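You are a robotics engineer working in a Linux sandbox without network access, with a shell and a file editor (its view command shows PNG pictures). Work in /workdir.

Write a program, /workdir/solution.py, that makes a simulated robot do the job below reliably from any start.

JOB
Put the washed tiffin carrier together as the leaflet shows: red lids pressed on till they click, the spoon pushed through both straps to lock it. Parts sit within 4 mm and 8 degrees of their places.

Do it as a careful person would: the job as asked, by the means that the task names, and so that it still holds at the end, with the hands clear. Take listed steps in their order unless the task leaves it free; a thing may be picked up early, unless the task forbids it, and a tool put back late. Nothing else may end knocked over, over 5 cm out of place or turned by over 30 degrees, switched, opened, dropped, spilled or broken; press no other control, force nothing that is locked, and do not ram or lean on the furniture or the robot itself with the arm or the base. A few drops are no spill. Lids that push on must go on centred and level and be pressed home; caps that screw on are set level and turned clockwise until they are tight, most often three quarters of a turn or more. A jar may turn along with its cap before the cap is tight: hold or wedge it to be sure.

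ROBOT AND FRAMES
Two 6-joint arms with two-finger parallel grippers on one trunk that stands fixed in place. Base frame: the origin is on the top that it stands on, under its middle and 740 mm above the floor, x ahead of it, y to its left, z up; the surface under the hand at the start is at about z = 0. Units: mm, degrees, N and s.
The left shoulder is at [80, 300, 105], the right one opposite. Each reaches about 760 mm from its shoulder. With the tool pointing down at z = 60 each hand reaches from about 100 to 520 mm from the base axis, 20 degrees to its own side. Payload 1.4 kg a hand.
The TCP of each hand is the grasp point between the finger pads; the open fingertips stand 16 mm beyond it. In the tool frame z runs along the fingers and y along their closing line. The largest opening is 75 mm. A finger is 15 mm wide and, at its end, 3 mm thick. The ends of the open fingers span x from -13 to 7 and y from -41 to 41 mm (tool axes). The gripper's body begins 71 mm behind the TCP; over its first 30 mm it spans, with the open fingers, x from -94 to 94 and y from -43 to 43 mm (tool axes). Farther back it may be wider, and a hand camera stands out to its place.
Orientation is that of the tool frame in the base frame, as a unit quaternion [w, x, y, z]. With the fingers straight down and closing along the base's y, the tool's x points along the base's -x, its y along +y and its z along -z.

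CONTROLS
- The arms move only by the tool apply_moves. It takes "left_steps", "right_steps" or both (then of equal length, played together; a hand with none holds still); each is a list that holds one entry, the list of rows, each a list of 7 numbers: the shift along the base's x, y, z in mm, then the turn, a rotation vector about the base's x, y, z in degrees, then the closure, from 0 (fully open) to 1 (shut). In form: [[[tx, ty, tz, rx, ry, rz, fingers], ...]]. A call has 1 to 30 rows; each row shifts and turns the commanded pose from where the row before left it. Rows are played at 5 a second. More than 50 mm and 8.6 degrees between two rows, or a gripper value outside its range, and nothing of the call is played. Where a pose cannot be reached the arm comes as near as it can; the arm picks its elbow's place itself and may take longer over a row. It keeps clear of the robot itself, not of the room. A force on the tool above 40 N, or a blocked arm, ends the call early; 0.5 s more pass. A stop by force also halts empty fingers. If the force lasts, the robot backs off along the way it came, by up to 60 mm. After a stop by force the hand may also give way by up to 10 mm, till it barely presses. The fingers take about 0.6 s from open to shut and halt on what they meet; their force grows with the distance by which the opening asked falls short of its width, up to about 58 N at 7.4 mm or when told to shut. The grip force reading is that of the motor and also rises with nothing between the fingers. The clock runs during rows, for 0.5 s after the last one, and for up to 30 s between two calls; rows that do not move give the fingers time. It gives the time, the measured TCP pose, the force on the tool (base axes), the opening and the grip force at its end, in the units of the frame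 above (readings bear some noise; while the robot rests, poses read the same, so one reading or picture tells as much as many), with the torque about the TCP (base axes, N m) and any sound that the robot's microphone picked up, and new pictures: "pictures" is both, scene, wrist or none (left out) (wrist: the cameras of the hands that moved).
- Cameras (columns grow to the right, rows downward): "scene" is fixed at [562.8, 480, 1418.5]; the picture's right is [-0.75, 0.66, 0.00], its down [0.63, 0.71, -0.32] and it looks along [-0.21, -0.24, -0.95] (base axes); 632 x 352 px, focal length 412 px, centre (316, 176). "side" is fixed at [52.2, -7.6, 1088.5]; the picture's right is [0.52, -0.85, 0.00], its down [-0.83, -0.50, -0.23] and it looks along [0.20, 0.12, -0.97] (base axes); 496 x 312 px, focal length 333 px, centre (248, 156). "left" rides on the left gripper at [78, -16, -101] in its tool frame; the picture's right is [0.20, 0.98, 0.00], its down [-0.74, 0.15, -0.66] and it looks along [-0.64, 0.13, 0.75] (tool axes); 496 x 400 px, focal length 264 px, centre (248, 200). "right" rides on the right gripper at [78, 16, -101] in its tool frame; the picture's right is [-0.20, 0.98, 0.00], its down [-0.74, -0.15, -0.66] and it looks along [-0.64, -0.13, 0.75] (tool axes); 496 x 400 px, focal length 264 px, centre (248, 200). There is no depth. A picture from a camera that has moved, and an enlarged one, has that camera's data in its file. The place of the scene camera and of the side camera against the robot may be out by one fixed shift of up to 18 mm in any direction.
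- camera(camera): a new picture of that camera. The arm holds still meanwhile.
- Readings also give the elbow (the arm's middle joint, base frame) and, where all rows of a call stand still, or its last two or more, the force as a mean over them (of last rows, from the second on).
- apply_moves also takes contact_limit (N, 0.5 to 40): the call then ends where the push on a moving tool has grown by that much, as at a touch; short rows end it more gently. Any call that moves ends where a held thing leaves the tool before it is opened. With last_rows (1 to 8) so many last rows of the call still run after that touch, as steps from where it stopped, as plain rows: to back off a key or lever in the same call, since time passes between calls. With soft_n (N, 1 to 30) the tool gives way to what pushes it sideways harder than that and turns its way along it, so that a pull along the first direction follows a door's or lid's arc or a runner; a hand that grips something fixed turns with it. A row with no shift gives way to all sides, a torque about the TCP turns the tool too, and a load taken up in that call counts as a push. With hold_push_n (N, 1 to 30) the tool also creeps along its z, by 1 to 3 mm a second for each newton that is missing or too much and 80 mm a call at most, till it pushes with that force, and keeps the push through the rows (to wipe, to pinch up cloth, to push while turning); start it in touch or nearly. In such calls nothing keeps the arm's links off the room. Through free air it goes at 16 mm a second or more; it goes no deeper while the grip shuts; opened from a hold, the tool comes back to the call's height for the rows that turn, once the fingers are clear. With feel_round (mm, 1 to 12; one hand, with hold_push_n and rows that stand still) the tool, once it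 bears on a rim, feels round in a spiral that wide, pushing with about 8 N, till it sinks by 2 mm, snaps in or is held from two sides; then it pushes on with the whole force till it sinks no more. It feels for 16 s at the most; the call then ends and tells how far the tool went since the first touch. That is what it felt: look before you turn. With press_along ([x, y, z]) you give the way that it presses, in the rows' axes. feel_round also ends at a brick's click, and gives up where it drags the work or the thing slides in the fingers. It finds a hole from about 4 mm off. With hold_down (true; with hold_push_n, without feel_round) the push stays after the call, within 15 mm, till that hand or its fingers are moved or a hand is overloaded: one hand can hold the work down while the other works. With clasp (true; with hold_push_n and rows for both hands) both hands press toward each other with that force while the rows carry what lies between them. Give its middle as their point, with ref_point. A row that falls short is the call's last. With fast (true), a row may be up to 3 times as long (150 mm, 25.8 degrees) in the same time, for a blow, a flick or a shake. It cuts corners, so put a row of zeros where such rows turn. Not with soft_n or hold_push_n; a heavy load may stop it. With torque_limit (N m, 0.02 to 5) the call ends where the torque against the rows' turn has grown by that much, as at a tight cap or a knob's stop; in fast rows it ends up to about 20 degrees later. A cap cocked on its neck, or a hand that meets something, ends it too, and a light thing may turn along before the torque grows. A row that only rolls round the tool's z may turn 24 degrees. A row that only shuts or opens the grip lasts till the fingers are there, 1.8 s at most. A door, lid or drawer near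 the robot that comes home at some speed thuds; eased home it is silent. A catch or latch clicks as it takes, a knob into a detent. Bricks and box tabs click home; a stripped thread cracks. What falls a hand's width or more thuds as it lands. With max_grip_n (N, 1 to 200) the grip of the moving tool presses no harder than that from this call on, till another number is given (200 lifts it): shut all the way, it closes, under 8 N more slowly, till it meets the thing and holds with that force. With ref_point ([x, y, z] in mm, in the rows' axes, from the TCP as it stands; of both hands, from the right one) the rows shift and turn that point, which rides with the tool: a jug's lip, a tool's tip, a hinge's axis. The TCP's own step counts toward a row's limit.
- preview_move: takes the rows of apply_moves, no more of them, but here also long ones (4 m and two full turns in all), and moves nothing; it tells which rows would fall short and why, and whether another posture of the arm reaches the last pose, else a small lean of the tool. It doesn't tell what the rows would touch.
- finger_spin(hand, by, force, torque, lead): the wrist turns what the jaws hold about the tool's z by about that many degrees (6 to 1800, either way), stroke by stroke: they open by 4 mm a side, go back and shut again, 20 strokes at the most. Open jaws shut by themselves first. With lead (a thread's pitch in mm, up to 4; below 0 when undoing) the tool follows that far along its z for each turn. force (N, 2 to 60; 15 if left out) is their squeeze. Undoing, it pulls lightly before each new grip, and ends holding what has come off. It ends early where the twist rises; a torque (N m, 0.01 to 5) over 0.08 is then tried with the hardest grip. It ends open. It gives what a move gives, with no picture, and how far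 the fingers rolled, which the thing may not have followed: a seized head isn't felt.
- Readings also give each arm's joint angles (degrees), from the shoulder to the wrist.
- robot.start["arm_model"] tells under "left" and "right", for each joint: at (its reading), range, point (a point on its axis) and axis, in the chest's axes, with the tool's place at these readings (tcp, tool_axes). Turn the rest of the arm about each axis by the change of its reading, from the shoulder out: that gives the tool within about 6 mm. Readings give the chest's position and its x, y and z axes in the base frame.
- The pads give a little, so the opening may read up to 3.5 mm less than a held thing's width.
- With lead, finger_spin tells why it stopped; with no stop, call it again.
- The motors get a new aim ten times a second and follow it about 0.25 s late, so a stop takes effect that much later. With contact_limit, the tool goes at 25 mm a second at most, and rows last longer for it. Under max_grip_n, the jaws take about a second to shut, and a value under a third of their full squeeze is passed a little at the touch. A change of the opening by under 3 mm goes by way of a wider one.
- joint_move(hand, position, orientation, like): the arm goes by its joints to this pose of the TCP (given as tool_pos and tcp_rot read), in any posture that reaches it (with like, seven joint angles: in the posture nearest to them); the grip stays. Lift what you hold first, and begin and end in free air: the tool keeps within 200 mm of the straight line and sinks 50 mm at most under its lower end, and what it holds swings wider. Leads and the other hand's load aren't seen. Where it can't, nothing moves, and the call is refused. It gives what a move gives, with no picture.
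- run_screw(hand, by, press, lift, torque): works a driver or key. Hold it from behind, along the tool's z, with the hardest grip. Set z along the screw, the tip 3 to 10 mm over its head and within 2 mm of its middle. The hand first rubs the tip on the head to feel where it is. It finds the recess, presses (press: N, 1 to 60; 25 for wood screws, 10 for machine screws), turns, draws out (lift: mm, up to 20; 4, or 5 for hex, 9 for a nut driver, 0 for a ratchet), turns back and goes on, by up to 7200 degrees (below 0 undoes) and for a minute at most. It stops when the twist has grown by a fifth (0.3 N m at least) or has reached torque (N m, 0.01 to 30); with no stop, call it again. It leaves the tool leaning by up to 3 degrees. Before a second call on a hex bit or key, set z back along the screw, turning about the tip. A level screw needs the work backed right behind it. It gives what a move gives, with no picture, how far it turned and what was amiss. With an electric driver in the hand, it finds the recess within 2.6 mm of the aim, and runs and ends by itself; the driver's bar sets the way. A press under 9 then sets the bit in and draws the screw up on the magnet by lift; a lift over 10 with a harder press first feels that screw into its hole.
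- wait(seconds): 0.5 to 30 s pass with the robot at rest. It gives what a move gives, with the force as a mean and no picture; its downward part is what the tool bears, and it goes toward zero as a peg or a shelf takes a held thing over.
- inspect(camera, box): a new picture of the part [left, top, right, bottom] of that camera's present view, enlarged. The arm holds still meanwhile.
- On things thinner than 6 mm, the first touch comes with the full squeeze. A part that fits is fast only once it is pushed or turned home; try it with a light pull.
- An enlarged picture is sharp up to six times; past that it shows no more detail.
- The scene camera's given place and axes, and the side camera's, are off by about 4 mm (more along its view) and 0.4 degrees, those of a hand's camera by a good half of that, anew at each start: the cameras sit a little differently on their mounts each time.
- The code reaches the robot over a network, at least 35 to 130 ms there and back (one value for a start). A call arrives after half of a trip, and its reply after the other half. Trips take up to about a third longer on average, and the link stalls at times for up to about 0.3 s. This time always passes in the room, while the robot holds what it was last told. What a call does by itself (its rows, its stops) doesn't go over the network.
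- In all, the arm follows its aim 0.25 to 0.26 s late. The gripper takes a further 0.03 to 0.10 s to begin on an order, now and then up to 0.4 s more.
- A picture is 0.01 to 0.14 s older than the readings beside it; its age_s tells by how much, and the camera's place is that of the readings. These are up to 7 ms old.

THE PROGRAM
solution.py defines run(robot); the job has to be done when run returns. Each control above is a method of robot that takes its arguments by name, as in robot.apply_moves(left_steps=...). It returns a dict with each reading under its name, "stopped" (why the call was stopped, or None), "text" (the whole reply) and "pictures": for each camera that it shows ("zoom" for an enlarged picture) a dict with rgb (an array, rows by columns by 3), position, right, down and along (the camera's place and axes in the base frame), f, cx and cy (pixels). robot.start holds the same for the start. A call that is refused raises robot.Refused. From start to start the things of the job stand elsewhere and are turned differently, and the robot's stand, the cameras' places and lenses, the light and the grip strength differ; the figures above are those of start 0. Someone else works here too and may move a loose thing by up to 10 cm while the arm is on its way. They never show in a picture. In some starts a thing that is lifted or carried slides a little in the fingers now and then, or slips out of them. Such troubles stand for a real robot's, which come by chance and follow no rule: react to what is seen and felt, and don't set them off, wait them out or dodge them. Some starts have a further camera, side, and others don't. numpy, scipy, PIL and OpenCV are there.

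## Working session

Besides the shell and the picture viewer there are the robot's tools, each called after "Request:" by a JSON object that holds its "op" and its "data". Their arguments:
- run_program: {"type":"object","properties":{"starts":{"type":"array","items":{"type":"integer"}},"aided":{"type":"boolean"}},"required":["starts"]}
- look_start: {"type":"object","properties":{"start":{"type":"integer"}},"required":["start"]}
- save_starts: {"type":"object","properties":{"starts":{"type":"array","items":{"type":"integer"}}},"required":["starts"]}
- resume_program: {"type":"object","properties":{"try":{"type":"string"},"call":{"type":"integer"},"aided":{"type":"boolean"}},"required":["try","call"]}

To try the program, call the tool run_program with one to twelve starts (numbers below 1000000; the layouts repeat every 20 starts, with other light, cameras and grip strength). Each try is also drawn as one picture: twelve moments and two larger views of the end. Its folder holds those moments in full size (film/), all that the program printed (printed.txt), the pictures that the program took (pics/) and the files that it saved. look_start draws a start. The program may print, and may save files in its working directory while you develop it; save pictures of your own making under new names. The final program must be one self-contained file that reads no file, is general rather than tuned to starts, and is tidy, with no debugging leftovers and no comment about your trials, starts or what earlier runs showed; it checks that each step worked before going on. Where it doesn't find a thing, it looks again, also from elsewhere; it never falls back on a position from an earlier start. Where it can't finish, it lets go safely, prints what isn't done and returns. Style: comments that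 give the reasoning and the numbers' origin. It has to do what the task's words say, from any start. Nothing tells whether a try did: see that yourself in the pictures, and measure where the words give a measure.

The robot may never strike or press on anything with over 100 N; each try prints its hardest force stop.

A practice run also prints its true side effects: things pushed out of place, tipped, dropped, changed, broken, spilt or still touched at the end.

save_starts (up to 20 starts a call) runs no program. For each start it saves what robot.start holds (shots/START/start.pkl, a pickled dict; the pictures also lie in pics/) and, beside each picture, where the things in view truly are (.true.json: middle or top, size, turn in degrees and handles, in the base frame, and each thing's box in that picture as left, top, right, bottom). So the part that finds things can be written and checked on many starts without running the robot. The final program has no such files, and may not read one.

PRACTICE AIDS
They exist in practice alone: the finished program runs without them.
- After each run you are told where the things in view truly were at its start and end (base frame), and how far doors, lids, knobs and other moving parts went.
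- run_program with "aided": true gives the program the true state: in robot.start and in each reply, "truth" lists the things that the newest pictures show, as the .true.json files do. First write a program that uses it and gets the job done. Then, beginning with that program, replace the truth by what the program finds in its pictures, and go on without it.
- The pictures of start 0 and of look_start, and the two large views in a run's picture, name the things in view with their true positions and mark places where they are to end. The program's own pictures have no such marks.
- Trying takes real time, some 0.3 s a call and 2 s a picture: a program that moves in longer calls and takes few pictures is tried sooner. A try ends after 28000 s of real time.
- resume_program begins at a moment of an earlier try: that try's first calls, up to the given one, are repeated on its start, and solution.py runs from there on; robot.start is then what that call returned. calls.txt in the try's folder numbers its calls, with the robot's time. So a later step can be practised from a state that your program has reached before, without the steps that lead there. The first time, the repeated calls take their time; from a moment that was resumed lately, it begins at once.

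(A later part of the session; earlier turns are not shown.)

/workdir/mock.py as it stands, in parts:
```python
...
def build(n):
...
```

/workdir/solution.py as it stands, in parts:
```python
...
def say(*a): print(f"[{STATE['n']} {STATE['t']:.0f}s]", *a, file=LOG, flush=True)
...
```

```bash
cd /workdir; grep -n "say(" src/[a-y]_*.py; cat src/j_run.py; cat e9.py; cat src/z_debug.py | head -80
```

```text
src/g_finding.py:122:                say("found", kind.name, part.place.round(), round(yaw_of(part.pose)), round(fit.likeness, 2))
src/h_handling.py:341:        say("watch", len(views), worths.max(initial=-9))
src/h_handling.py:441:                say("   enter", gate, attempt, borne, np.array(seat.misfit()), step_between(np.eye(4), seat.off()))
src/h_handling.py:566:        say("   way", int(np.argmax(eases)), seat.way[1], eases.max())
src/h_handling.py:572:            say("   slid", step_between(inverse(seat.rated_hold), inverse(hold)))
src/h_handling.py:588:        say("   after", bool(seen), np.array(seat.misfit()))
src/h_handling.py:656:        say("move", kind.name, self.arms[hand].name, best[0], place[:3, 3], yaw_of(place), count)
src/h_handling.py:686:            say("fetch", kind.name, arm.name, "lack", lack, "seat", eases.max(axis=1), part.place, "tilt", 180 - lean_of(grip), grip[:3, 3])
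src/i_job.py:72:                say("TROUBLE", error)
src/i_job.py:129:        say("rehearse", place[:3, 3], round(yaw_of(place)), np.array(lacks))


def run(robot):
    job = Job(robot)
    try:
        job.assemble(job.prepare())
        print("The tiffin carrier is put together and locked.")
    except Exception as reason:  # whatever it is, the hands must not be left among the things
        job.give_up()
        print(f"Not done, because {reason}. Still to be put in: {', '.join(kind.name for kind in job.undone) or 'nothing'}.")
_run = run
def run(robot):
    try: _run(Spy(robot))
    except Exception: say(traceback.format_exc()); print(traceback.format_exc()[-300:])

# ---------------- development only ----------------
import resource, pickle, time, sys, traceback
np.set_printoptions(suppress=True, linewidth=200, precision=2)
LOG = open('log.txt', 'w'); STATE = dict(n=0, t=0.0, pic=0)
def say(*a): print(f"[{STATE['n']} {STATE['t']:.0f}s]", *a, file=LOG, flush=True)
class Spy:
    def __init__(s, r): s.r = r; s.start = r.start; s.Refused = r.Refused; s.truth = r.start.get('truth')
    def __getattr__(s, name):
        def call(**k):
            STATE['n'] += 1; reply = getattr(s.r, name)(**k); STATE['t'] = reply.get('time_s', STATE['t'])
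            if reply.get('truth'): s.truth = reply['truth']
            odd = {a: b for a, b in reply.items() if b is not None and not (a.startswith(('left_', 'right_', 'chest')) or a in ('text', 'time_s', 'pictures', 'truth') or 'joints allow' in a or 'times; it' in a or a in ('taken', 'head pan, tilt', 'stops so far'))}
            if odd: say('  reply', str(odd)[:300])
            return reply
        return call
_snap = Cell.snap
def snap(self, name, box=None):
    p = _snap(self, name, box); p.n = STATE['n']; p.name = name; STATE['pic'] += 1; p.pic = STATE['pic']; return p
Cell.snap = snap
_see = Cell.see
def see(self, picture, camera, part, *a, **k):
    guess = self.belief.relative(part, camera)[0]; doubt = self.belief.doubt(part, camera); blockers = self.blockers(camera, part); before = part.local
    t = time.process_time(); global fit_pose; fits = []; plain = fit_pose
    def spy(*a, **k): f = plain(*a, **k); fits.append(f); return f
    fit_pose = spy
    try: fit = _see(self, picture, camera, part, *a, **k)
    finally: fit_pose = plain
    f = fit or max((f for f in fits if f), key=lambda f: f.score, default=None); n = getattr(picture, 'n', 0)
    say(f"  see {n} {part.kind.name}:", 'OK' if fit else 'NO', *[f and f"{f.support:.2f}/{f.surprise:.0f}/{f.count}" for f in fits], f and step_between(guess, f.in_camera).round(1), 'sd', np.sqrt(np.diag(doubt))[:3].round(1))
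    STATE.setdefault('sees', []).append(dict(n=n, pic=getattr(picture, 'pic', 0), cam=getattr(picture, 'name', None), joints={a.name: a.joints for a in self.arms}, part=self.parts.index(part) if part in self.parts else -1, pose=part.pose, info=f and f.information, kind=part.kind.name, guess=guess, doubt=doubt, found=f and f.in_camera, ok=bool(fit), f=picture.f, centre=picture.centre, blockers=[(describe(s), T) for s, T in blockers], guessed=Outline(picture, part.shape, guess, blockers).pixels.astype(np.float32), pixels=f and Outline(picture, part.shape, f.in_camera, blockers).pixels.astype(np.float32), matched=f and f.matched))
    with open('sees.pkl', 'ab') as out: pickle.dump(STATE['sees'].pop(), out)
    return fit
Cell.see = see
def shapes_by_name():
    d = {k: v.shape for k, v in globals().items() if isinstance(v, Kind)}
    d.update({f'F{s}': FINGERS[s] for s in BOTH}); d.update({f'P{s}': PALMS[s] for s in BOTH}); d['RAIL'] = RAIL; return d
def describe(s):
    if isinstance(s, Placed): return next((k for k, v in shapes_by_name().items() if v is s.inner), None), s.frame
    return ('rod', s.a, s.b, s.radius) if isinstance(s, Rod) else (None, None)
_glide = Cell.glide
def glide(self, arm, tool, point=(0, 0, 0), *a, **k):
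    r = _glide(self, arm, tool, point, *a, **k); s, t = arm.miss(tool, point)
    say(f"    glide {arm.name[0]} z={carry(tool, point)[2]:.1f} miss", s.round(1), round(norm(t), 1), 'F', arm.force.round(0), r or ''); return r
Cell.glide = glide
def show_truth(cell, part):
    for x in cell.robot.truth or ():
        if norm(np.array(x['centre'][:2]) - part.place[:2]) < 12 and abs(x['foot_top_z'][0] - part.place[2]) < 8: say('   truth', x['name'], x['centre'], x['yaw'], x['tilt'], x['foot_top_z'], 'belief', part.place, round(yaw_of(part.pose), 1))
def traced(cls, name):
    plain = getattr(cls, name)
    def call(self, arm, *a, **k):
        save_state(self)
        say(name.upper(), arm.name, getattr(getattr(a[0], 'kind', None), 'name', '') if a else ''); part = arm.held
        r = plain(self, arm, *a, **k)
        if name == 'place': show_truth(self, part)
        if name == 'pick': say('   width', arm.width)
        return r
    setattr(cls, name, call)
for _n in ('pick', 'place'): traced(Handling, _n)
def save_state(cell):
    with open(f'state_{STATE["n"]:04d}.pkl', 'wb') as out: pickle.dump(dump(cell), out)
def dump(cell):
    nodes = cell.belief.nodes; ix = lambda n: None if n is None else nodes.index(n)
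    return dict(cov=cell.belief.covariance, nodes=[(type(n).__name__, getattr(getattr(n, 'kind', None), 'name', None), ix(n.parent), n.local, getattr(n, 'errors', None), getattr(n, 'home', None)) for n in nodes],
                parts=[ix(p) for p in cell.parts], trays=[ix(p) for p in cell.trays], missing=[ix(p) for p in cell.missing], room=cell.room.local,
                arms=[(a.aim, a.sag, a.opening, ix(a.held)) for a in cell.arms], joints=[a.joints for a in cell.arms], widths=[a.width for a in cell.arms],
                confirmed=[ix(p) for p in cell.parts if p.confirmed], lenses={k: (v.f, v.centre, v.frame, v.rgb.shape) for k, v in cell.lenses.items()})
def restore(cell, d):
    kinds = {v.name: v for v in globals().values() if isinstance(v, Kind)}; nodes = cell.belief.nodes
    while len(nodes) > sum(n[1] is None for n in d['nodes']): nodes.pop(); cell.posts.pop('side'); cell.lenses.pop('side')
    while len(nodes) < len(d['nodes']) and d['nodes'][len(nodes)][1] is None: cell.posts['side'] = cell.belief.add(Node(None, np.eye(4)), *np.zeros(6))
    n = nodes[-1].slot.stop; cell.belief.covariance = cell.belief.covariance[:n, :n]
    cell.everything = [cell.belief.add(Part(kinds[k], None, np.eye(4)), *np.zeros(6)) for _, k, *_ in d['nodes'][len(nodes):]]
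    for n, (_, _, parent, local, errors, home) in zip(nodes, d['nodes']):
        if errors is not None: n.errors, n.home = errors, home; n.set_joints(n.joints)
        else: n.parent, n.local = None if parent is None else nodes[parent], local
    cell.belief.covariance = d['cov']; cell.parts, cell.trays, cell.missing = ([nodes[k] for k in d[key]] for key in ('parts', 'trays', 'missing')); cell.room = Part(ROOM, cell.trays[0], d['room'])
    for a, (aim, sag, opening, held) in zip(cell.arms, d['arms']): a.aim, a.sag, a.opening, a.held = aim, sag, opening, None if held is None else nodes[held]
    for a, q, w in zip(cell.arms, d.get('joints', ()), d.get('widths', ())): a.links.set_joints(q); a.width = w
    for k in d.get('confirmed', d['parts']): nodes[k].confirmed = True
```

```bash
cd /workdir; cat > build.sh <<'EOF'
#!/bin/bash
# build.sh [experiment.py] : development build; build.sh final : the final program
cd /workdir
if [ "$1" = final ]; then cat src/[a-y]_*.py | grep -v '^ *say(' > solution.py; else cat src/[a-z]_*.py $1 > solution.py; fi
python3 -m py_compile solution.py && wc -l solution.py
EOF
./build.sh final; python3 -m pyflakes solution.py 2>&1 | head; awk 'length>130 {print FILENAME": "FNR": "length}' solution.py; awk 'length>120' solution.py | wc -l; wc -c solution.py; sed -n 1,470p solution.py
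```

```text
2850 solution.py
python3.13: No module named pyflakes
solution.py: 912: 136
solution.py: 967: 135
solution.py: 992: 151
solution.py: 1016: 138
solution.py: 1160: 144
solution.py: 1747: 133
solution.py: 1844: 131
solution.py: 1852: 141
solution.py: 2595: 131
54
147469 solution.py
import contextlib
import copy
import functools
import itertools

import cv2
import numpy as np
from scipy.spatial import ConvexHull
from scipy.spatial.transform import Rotation

# ======================================================================================
# Poses (4 x 4 matrices) and the arms' kinematics
# ======================================================================================


def rotation(vector):
    return Rotation.from_rotvec(np.radians(vector)).as_matrix()


def rotation_vector(matrix):
    return np.degrees(Rotation.from_matrix(matrix[..., :3, :3]).as_rotvec())


def pose(place=(0, 0, 0), turn=(0, 0, 0)):
    """A pose from a place and a rotation vector (or a rotation matrix)."""
    result = np.eye(4)
    result[:3, :3] = turn if np.ndim(turn) == 2 else rotation(turn)
    result[:3, 3] = place
    return result


def upright(x, y, z, yaw=0.0):
    return pose((x, y, z), (0, 0, yaw))


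def shifted(frame, shift):
    """The pose moved along the axes of the frame that it is given in."""
    result = frame.copy()
    result[..., :3, 3] += shift
    return result


def nudged(frame, step):
    """The pose after a small step (shift, rotation vector) in its own axes."""
    return frame @ pose(step[:3], step[3:])


def step_between(a, b):
    """The step that nudges pose a into pose b."""
    relative = inverse(a) @ b
    return np.concatenate([relative[:3, 3], rotation_vector(relative)])


def inverse(frame):
    return np.linalg.inv(frame)


def carry(frame, points):
    """Points given in the axes of a pose (or of a stack of poses), in the outer axes."""
    points = np.asarray(points, float)
    if frame.ndim == 2:
        return points @ frame[:3, :3].T + frame[:3, 3]
    return points @ np.swapaxes(frame[..., :3, :3], -1, -2) + frame[..., None, :3, 3]


def yaw_of(frame):
    return np.degrees(np.arctan2(frame[1, 0], frame[0, 0]))


def lean_of(frame):
    return np.degrees(np.arccos(np.clip(frame[2, 2], -1, 1)))


def wrapped(angle, period=360.0):
    return (angle + period / 2) % period - period / 2


def unit(vectors):
    vectors = np.asarray(vectors, float)
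    return vectors / (np.linalg.norm(vectors, axis=-1, keepdims=True) + 1e-12)


def norm(vectors):
    return np.sqrt(np.einsum("...i,...i", vectors, vectors))


SIDE = {"left": 1, "right": -1}
# The arm's measures, read off robot.start["arm_model"] (mm and degrees).
SHOULDER_OFFSET, UPPER_ARM, FOREARM, WRIST_LINK = 20.0, 264.0, 252.2, 74.0
ELBOW_STRAIGHT = 13.76  # the elbow's reading when upper arm and forearm are in line
TCP_FROM_WRIST = np.array([44.1, 0.0, 166.3])  # in the tool's axes, from where joints 5 and 6 cross
JOINT_LOW = np.array([-148, -88, ELBOW_STRAIGHT + 8, -88, 2, -118.0])
JOINT_HIGH = np.array([173, 118, 175, 88, 178, 118.0])
UP = np.array([0.0, 0.0, 1.0])


def arm_foot(side):
    """The point of joint 1's axis at the shoulder's height."""
    return np.array([60.0, 300.0 * side, 105.0])


def arm_points(side, joints):
    """Shoulder, elbow, joint 4, wrist centre and the tool's pose for joint angles (or a stack)."""
    q = np.radians(np.moveaxis(np.asarray(joints, float), -1, 0))[..., None]
    out = np.cos(q[0]) * [1, 0, 0] + np.sin(-side * q[0]) * [0, 1, 0]
    across = np.cross(UP, out)

    def pitched(angle):
        return np.sin(angle) * out + np.cos(angle) * UP

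    link, swing, roll = pitched(q[1] + q[2] + q[3]), side * (q[4] - np.pi / 2), -side * q[5]
    shoulder = arm_foot(side) + SHOULDER_OFFSET * out
    elbow = shoulder + UPPER_ARM * pitched(q[1])
    knuckle = elbow + FOREARM * pitched(q[1] + q[2] - np.radians(ELBOW_STRAIGHT))
    wrist = knuckle + WRIST_LINK * link
    z = np.cos(swing) * link + np.sin(swing) * across
    unrolled = np.cross(across, link)
    x = np.cos(roll) * unrolled + np.sin(roll) * np.cross(z, unrolled)
    tool = np.zeros(z.shape[:-1] + (4, 4))
    tool[..., :3, :3] = np.stack([x, np.cross(z, x), z], axis=-1)
    tool[..., :3, 3] = wrist + tool[..., :3, :3] @ TCP_FROM_WRIST
    tool[..., 3, 3] = 1
    return shoulder, elbow, knuckle, wrist, tool


def tool_pose(side, joints):
    return arm_points(side, joints)[4]


def joints_for(side, tool):
    """The elbow-up joint angles for a tool pose (or a stack); NaN where it is too far."""
    wrist = tool[..., :3, 3] - tool[..., :3, :3] @ TCP_FROM_WRIST - arm_foot(side)
    out = unit(wrist * [1, 1, 0])
    across = np.cross(UP, out)
    x, z = tool[..., :3, 0], tool[..., :3, 2]
    swing = np.arcsin(np.clip((z * across).sum(-1), -1, 1))
    pitch = np.arctan2((z * out).sum(-1), z[..., 2]) % (2 * np.pi)
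    reach = (wrist * out).sum(-1) - SHOULDER_OFFSET - WRIST_LINK * np.sin(pitch)
    rise = wrist[..., 2] - WRIST_LINK * np.cos(pitch)
    cosine = (reach ** 2 + rise ** 2 - UPPER_ARM ** 2 - FOREARM ** 2) / (2 * UPPER_ARM * FOREARM)
    bend = np.where(np.abs(cosine) <= 1, np.arccos(np.clip(cosine, -1, 1)), np.nan)
    q2 = np.arctan2(reach, rise) - np.arctan2(FOREARM * np.sin(bend), UPPER_ARM + FOREARM * np.cos(bend))
    q3 = bend + np.radians(ELBOW_STRAIGHT)
    unrolled = np.cross(across, np.sin(pitch)[..., None] * out + np.cos(pitch)[..., None] * UP)
    roll = np.arctan2((x * np.cross(z, unrolled)).sum(-1), (x * unrolled).sum(-1))
    heading = np.arctan2(out[..., 1], out[..., 0])
    return np.degrees(np.stack([-side * heading, q2, q3, pitch - q2 - q3, np.pi / 2 + side * swing, -side * roll], -1))


def joint_room(joints):
    """Degrees left to the nearest joint limit; below zero where a pose is out of reach."""
    return np.nan_to_num(np.minimum(joints - JOINT_LOW, JOINT_HIGH - joints).min(axis=-1), nan=-99)


def hand_turn(heading, tilt):
    """The tool's pose at the origin with a level closing line.

    `heading` is the compass direction from the camera to the fingers; a positive `tilt` points the
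    fingers that way, which lowers the camera.
    """
    return pose(turn=rotation((0, 0, heading)) @ rotation((0, 180 - tilt, 0)))

# ======================================================================================
# Solids and shapes: what hides things, what a hand may bump into, which edges a part shows
# ======================================================================================


def corners(xs, ys, zs):
    return np.array(list(itertools.product(xs, ys, zs)), float)


def bounds_of(points, margin=0.0):
    return np.array([points.min(axis=0) - margin, points.max(axis=0) + margin])


def segment_gap(points, a, b):
    """Distance from points to the line from a to b."""
    share = ((points - a) * (b - a)).sum(-1) / (((b - a) ** 2).sum(-1) + 1e-9)
    return norm(points - a - np.clip(share, 0, 1)[..., None] * (b - a))


class Tube:
    """A thin upright wall, closed below if it has a floor and above if it has a roof."""

    def __init__(self, radius, low, high, floor=False, roof=False, at=(0, 0)):
        self.radius, self.low, self.high, self.at = radius, low, high, np.array([*at, 0.0])
        self.levels = [level for level, closed in ((low, floor), (high, roof)) if closed]
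        self.bounds = np.array([[-radius, -radius, low], [radius, radius, high]]) + self.at

    def distance(self, points):
        out, z = np.hypot(points[:, 0] - self.at[0], points[:, 1] - self.at[1]) - self.radius, points[:, 2]
        gap = np.hypot(out, z - np.clip(z, self.low, self.high))
        for level in self.levels:
            gap = np.minimum(gap, np.hypot(np.maximum(out, 0), z - level))
        return gap

    def hides(self, points, eye):
        start = points - self.at
        ray = unit(eye - points)
        a = (ray[:, :2] ** 2).sum(1) + 1e-9
        b = (start[:, :2] * ray[:, :2]).sum(1)
        square = b * b - a * ((start[:, :2] ** 2).sum(1) - self.radius ** 2)
        hidden = np.zeros(len(points), bool)
        length = norm(eye - points)
        for sign in (-1, 1):
            reach = (-b + sign * np.sqrt(np.maximum(square, 0))) / a
            level = start[:, 2] + reach * ray[:, 2]
            hidden |= (square > 0) & (reach > 0.3) & (reach < length) & (level > self.low) & (level < self.high)
        for level in self.levels:
            reach = (level - start[:, 2]) / np.where(np.abs(ray[:, 2]) < 1e-6, 1e-6, ray[:, 2])
            spot = start[:, :2] + reach[:, None] * ray[:, :2]
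            hidden |= (reach > 0.3) & (reach < length) & (norm(spot) < self.radius)
        return hidden


class Hull:
    """The convex solid round some corner points, grown by a margin."""

    def __init__(self, points, margin=0.0):
        planes = np.unique(ConvexHull(points).equations.round(6), axis=0)
        self.normals, self.offsets = planes[:, :3], planes[:, 3] - margin
        self.bounds = bounds_of(np.asarray(points, float), margin)

    def distance(self, points):
        """Below zero inside. Outside, the farthest face and the bounds each give a safe estimate."""
        faces = (self.normals @ points.T + self.offsets[:, None]).max(axis=0)
        return np.where(faces > 0, np.maximum(faces, norm(points - np.clip(points, *self.bounds))), faces)

    def hides(self, points, eye):
        near = points @ self.normals.T + self.offsets
        far = eye @ self.normals.T + self.offsets
        share = near / np.where(np.abs(near - far) < 1e-9, 1e-9, near - far)
        enter = np.where(near > far, share, -np.inf).max(axis=1)
        leave = np.where(near <= far, share, np.inf).min(axis=1)
        return np.maximum(enter, 0) < np.minimum(leave, 1)


class Rod:
    """A round bar with rounded ends."""

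    def __init__(self, a, b, radius):
        self.a, self.b, self.radius = np.array(a, float), np.array(b, float), radius
        self.bounds = bounds_of(np.array([self.a, self.b]), radius)

    def distance(self, points):
        return segment_gap(points, self.a, self.b) - self.radius

    def hides(self, points, eye):
        ray, axis, start = unit(eye - points), self.b - self.a, points - self.a
        square = axis - ray * (ray @ axis)[:, None]  # the part of the axis that lies across the ray
        share = np.clip((start * square).sum(1) / ((square ** 2).sum(1) + 1e-9), 0, 1)
        return segment_gap(self.a + share[:, None] * axis, points + 0.1 * self.radius * ray, eye) < self.radius


class Placed:
    """A solid that stands at a pose."""

    def __init__(self, solid, frame):
        self.inner, self.frame, self.back = solid, frame, inverse(frame)
        self.bounds = bounds_of(carry(frame, corners(*solid.bounds.T)))

    def distance(self, points):
        return self.inner.distance(carry(self.back, points))

    def hides(self, points, eye):
        return self.inner.hides(carry(self.back, points), carry(self.back, eye))


class Shape:
    """Edge points with their tangents and labels, and the solids of a part, in its own axes."""

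    def __init__(self, *solids):
        self.points, self.tangents = np.zeros((0, 3)), np.zeros((0, 3))
        self.labels = np.zeros(0, "U8")
        self.solids, self.contours = list(solids), []

    def _add(self, points, tangents, label):
        self.points = np.vstack([self.points, points])
        self.tangents = np.vstack([self.tangents, tangents])
        self.labels = np.append(self.labels, [label] * len(points))
        return self

    def circle(self, radius, z, label, at=(0, 0), spacing=3.0):
        angle = np.linspace(0, 2 * np.pi, int(2 * np.pi * radius / spacing), endpoint=False)
        ring = np.stack([np.cos(angle), np.sin(angle), 0 * angle], axis=1)
        return self._add(ring * radius + [*at, z], np.cross(UP, ring), label)

    def line(self, *ends, label, spacing=3.0):
        for a, b in zip(np.array(ends, float), np.array(ends[1:], float)):
            count = max(1, round(norm(b - a) / spacing))
            share = (np.arange(count)[:, None] + 0.5) / count
            self._add(a + share * (b - a), np.tile(unit(b - a), (count, 1)), label)
        return self

    def block(self, xs, ys, zs, label, spacing=3.0, shortest=4.0):
        """A box with those of its edges that are long enough to be seen as lines."""
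        for a, b in itertools.combinations(corners(xs, ys, zs), 2):
            if (a != b).sum() == 1 and norm(b - a) >= shortest:
                self.line(a, b, label=label, spacing=spacing)
        return self.box(xs, ys, zs)

    def box(self, xs, ys, zs):
        """A solid box, a trifle small so that it doesn't hide the edges that lie on it."""
        return self.solid(Hull(corners(xs, ys, zs), -0.15))

    def flank(self, a, b, radius, label, spacing=3.0):
        """The two outlines of a round bar from a to b; where they lie depends on the eye."""
        a, b = np.array(a, float), np.array(b, float)
        axis = unit(b - a)

        def draw(shape, eye):
            toward = (eye - a) - axis * ((eye - a) @ axis)
            share = radius / max(norm(toward), 1.01 * radius)
            for side in (-1, 1):
                out = radius * (share * unit(toward) + side * np.sqrt(1 - share ** 2) * np.cross(axis, unit(toward)))
                shape.line(a + out, b + out, label=label, spacing=spacing)

        self.contours.append(draw)
        return self

    def oval(self, middle, radii, label):
        """The outline of an ellipsoid: a ball's, stretched by the three radii."""
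        angle, middle, radii = np.linspace(0, 2 * np.pi, 37)[:, None], np.array(middle), np.array(radii)

        def draw(shape, eye):
            eye = (eye - middle) / radii
            u, v = np.linalg.svd([eye])[2][1:]
            ring = eye / (eye @ eye) + np.sqrt(max(1 - 1 / (eye @ eye), 0.01)) * (np.cos(angle) * u + np.sin(angle) * v)
            shape.line(*(middle + ring * radii), label=label)

        self.contours.append(draw)
        return self

    def solid(self, *solids):
        self.solids += solids
        return self

    def include(self, other, frame=np.eye(4)):
        """Take in the fixed edges and the solids of another shape that stands at this pose."""
        self.points = np.vstack([self.points, carry(frame, other.points)])
        self.tangents = np.vstack([self.tangents, other.tangents @ frame[:3, :3].T])
        self.labels = np.append(self.labels, other.labels)
        return self.solid(Placed(other, frame)) if other.solids else self

    def bounds(self):
        return bounds_of(np.vstack([solid.bounds for solid in self.solids]))

    def distance(self, points):
        return functools.reduce(np.minimum, (solid.distance(points) for solid in self.solids))

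    def hides(self, points, eye):
        hidden = np.zeros(len(points), bool)
        for solid in self.solids:
            hidden[~hidden] = solid.hides(points[~hidden], eye)
        return hidden

    def edges_seen_from(self, eye):
        seen = Shape()._add(self.points, self.tangents, "")
        seen.labels = self.labels
        for draw in self.contours:
            draw(seen, eye)
        keep = ~self.hides(seen.points, eye)
        return seen.points[keep], seen.tangents[keep], seen.labels[keep]


def balls_round(solid, slack):
    """Balls (x, y, z, radius) that cover a solid and stand out of it by about `slack`."""
    axes = [np.linspace(low, high, int((high - low) / slack * 1.5) + 2) for low, high in solid.bounds.T]
    grid = np.stack(np.meshgrid(*axes), axis=-1).reshape(-1, 3)
    depth = -solid.distance(grid)
    order = np.argsort(-depth)[:(depth > -slack / 3).sum()]
    grid, depth, balls = grid[order], depth[order], []
    while len(grid):
        balls.append([*grid[0], depth[0] + slack])
        left = norm(grid - grid[0]) > depth[0] + 1.4 * slack
        grid, depth = grid[left], depth[left]
    return np.array(balls)

# ======================================================================================
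# The parts, the room and the hand. All measures are in mm and were taken from close-up
# pictures. A part's origin is the middle of its foot, and its x runs along the strap line.
# ======================================================================================

BOTH = (-1, 1)
STRAP_IN, STRAP_OUT, STRAP_TOP = 65.3, 68.0, 184.0
WINDOW_LOW, WINDOW_HIGH = 167.0, 173.0
TIN_RADIUS, TIN_INSIDE = 60.0, 57.4
TIN_FOOT, TIN_FLOOR = 5.0, 4.0  # the narrow foot that nests in the tier below; the floor's level
WELL_TIN, DEEP_TIN = 48.0, 57.0  # heights
WELL = 29.5  # the two wells lie this far to either side of the strap line
POT_HEIGHT, POT_LID_HEIGHT, POT_LID_SKIRT = 30.0, 10.5, 7.0
DIVIDER_HEIGHT, GROOVE_TOP = 28.0, 30.0
TRAY_FLOOR, TRAY_RIM, SPOON_REST = 4.0, 10.0, 10.5


def frame_shape():
    shape = Shape(Tube(59.9, 0, 7.5), Tube(58.6, 3.8, 7.5, floor=True))
    shape.circle(60.3, 7.7, "ring").circle(58.3, 7.7, "ring").circle(60.3, 0, "ring")
    for end in BOTH:
        xs = (end * STRAP_IN, end * STRAP_OUT)
        for x in xs:
            shape.line((x, -10, 4), (x, -10, 176), (x, -5, STRAP_TOP), (x, 5, STRAP_TOP), (x, 10, 176), (x, 10, 4),
                       label="strap")
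            shape.line(*[(x, y, z) for y, z in ((-6, WINDOW_LOW), (6, WINDOW_LOW), (6, WINDOW_HIGH),
                                                (-6, WINDOW_HIGH), (-6, WINDOW_LOW))], label="window", spacing=1.5)
        for side in BOTH:
            shape.line((end * 60, side * 10, 4), (end * STRAP_OUT, side * 10, 4), label="foot", spacing=1.5)
        shape.box(xs, (-10, 10), (0, WINDOW_LOW)).box(xs, (-10, -6), (166, 174)).box(xs, (6, 10), (166, 174))
        tip = np.vstack([corners(xs, (-10, 10), (WINDOW_HIGH, 176)), corners(xs, (-5, 5), [STRAP_TOP])])
        shape.solid(Hull(tip, -0.15))
    return shape


def tin_shape(height):
    """A tin with a pair of prongs on either side, which ride down the straps."""
    shape = Shape(Tube(TIN_RADIUS - 0.4, TIN_FOOT + 0.2, height - 0.15, floor=False),
                  Tube(TIN_INSIDE + 0.3, TIN_FLOOR - 0.5, height - 0.15, floor=True))
    shape.circle(TIN_RADIUS, height, "rim").circle(TIN_INSIDE, height, "rim")
    shape.circle(55.2, 2.5, "floor", spacing=6).circle(TIN_RADIUS, TIN_FOOT, "wall", spacing=6)
    shape.flank((0, 0, TIN_FOOT + 1), (0, 0, height - 1), TIN_RADIUS, "wall")
    for end, side in itertools.product(BOTH, BOTH):
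        shape.block((end * 58.7, end * 73), (side * 12.3, side * 14.7), (height - 14, height - 6), "prong", 2)
    return shape


def well_tin_shape():
    shape = tin_shape(WELL_TIN)
    for side in BOTH:
        shape.circle(24.7, 5.5, "inner", (0, side * WELL), 4).circle(26.5, 5.5, "inner", (0, side * WELL), 4)
    return shape


def deep_tin_shape():
    """Each groove is two cheeks with a stop between them; the long divider's lie on the strap line."""
    shape = tin_shape(DEEP_TIN)
    for yaw, mouth in ((0, 46), (90, 40), (180, 46), (270, 40)):
        groove = Shape().box((mouth + 7.2, 57), (-2.2, 2.2), (TIN_FLOOR, GROOVE_TOP))
        for side in BOTH:
            groove.block((mouth, 57), (side * 2.2, side * 4.6), (TIN_FLOOR, GROOVE_TOP), "inner")
        shape.include(groove, upright(0, 0, 0, yaw))
    return shape


def pot_shape():
    shape = Shape(Tube(22.1, 1.7, POT_HEIGHT - 0.2, floor=True))
    shape.circle(22.5, POT_HEIGHT, "rim", spacing=2).circle(21.3, POT_HEIGHT, "rim", spacing=2)
    return shape.circle(22.5, 1.5, "wall").flank((0, 0, 2), (0, 0, POT_HEIGHT - 1), 22.5, "wall", 2)


def pot_lid_shape():
    shape = Shape(Tube(25.6, 0.1, POT_LID_HEIGHT - 0.2, roof=True))
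    shape.circle(26, POT_LID_HEIGHT, "rim", spacing=2).circle(26, 0, "rim", spacing=2)
    return shape.flank((0, 0, 1), (0, 0, POT_LID_HEIGHT - 1), 26, "wall", 2)


def lid_shape(radius, low, high, knob, knob_low, knob_high, top):
    """A disc with a knob, whose upright side runs from knob_low to knob_high."""
    shape = Shape(Tube(radius - 0.3, low + 0.1, high - 0.2, roof=True), Tube(knob - 0.3, high, knob_high - 0.1, roof=True),
                  Tube(knob - 1.6, high, top - 0.1, roof=True))
    shape.circle(radius, high, "rim").circle(radius, low, "rim")
    shape.circle(knob, knob_low, "knob", spacing=1.5).circle(knob, knob_high, "knob", spacing=1.5)
    return shape.flank((0, 0, knob_low), (0, 0, knob_high), knob, "knob", 1.5)


def divider_shape(length, notch_up):
    half, top = length / 2, DIVIDER_HEIGHT
    open_edge, shut_edge = (top, 0) if notch_up else (0, top)
    outline = [(-half, shut_edge), (half, shut_edge), (half, open_edge), (2.1, open_edge), (2.1, top / 2),
               (-2.1, top / 2), (-2.1, open_edge), (-half, open_edge), (-half, shut_edge)]
```

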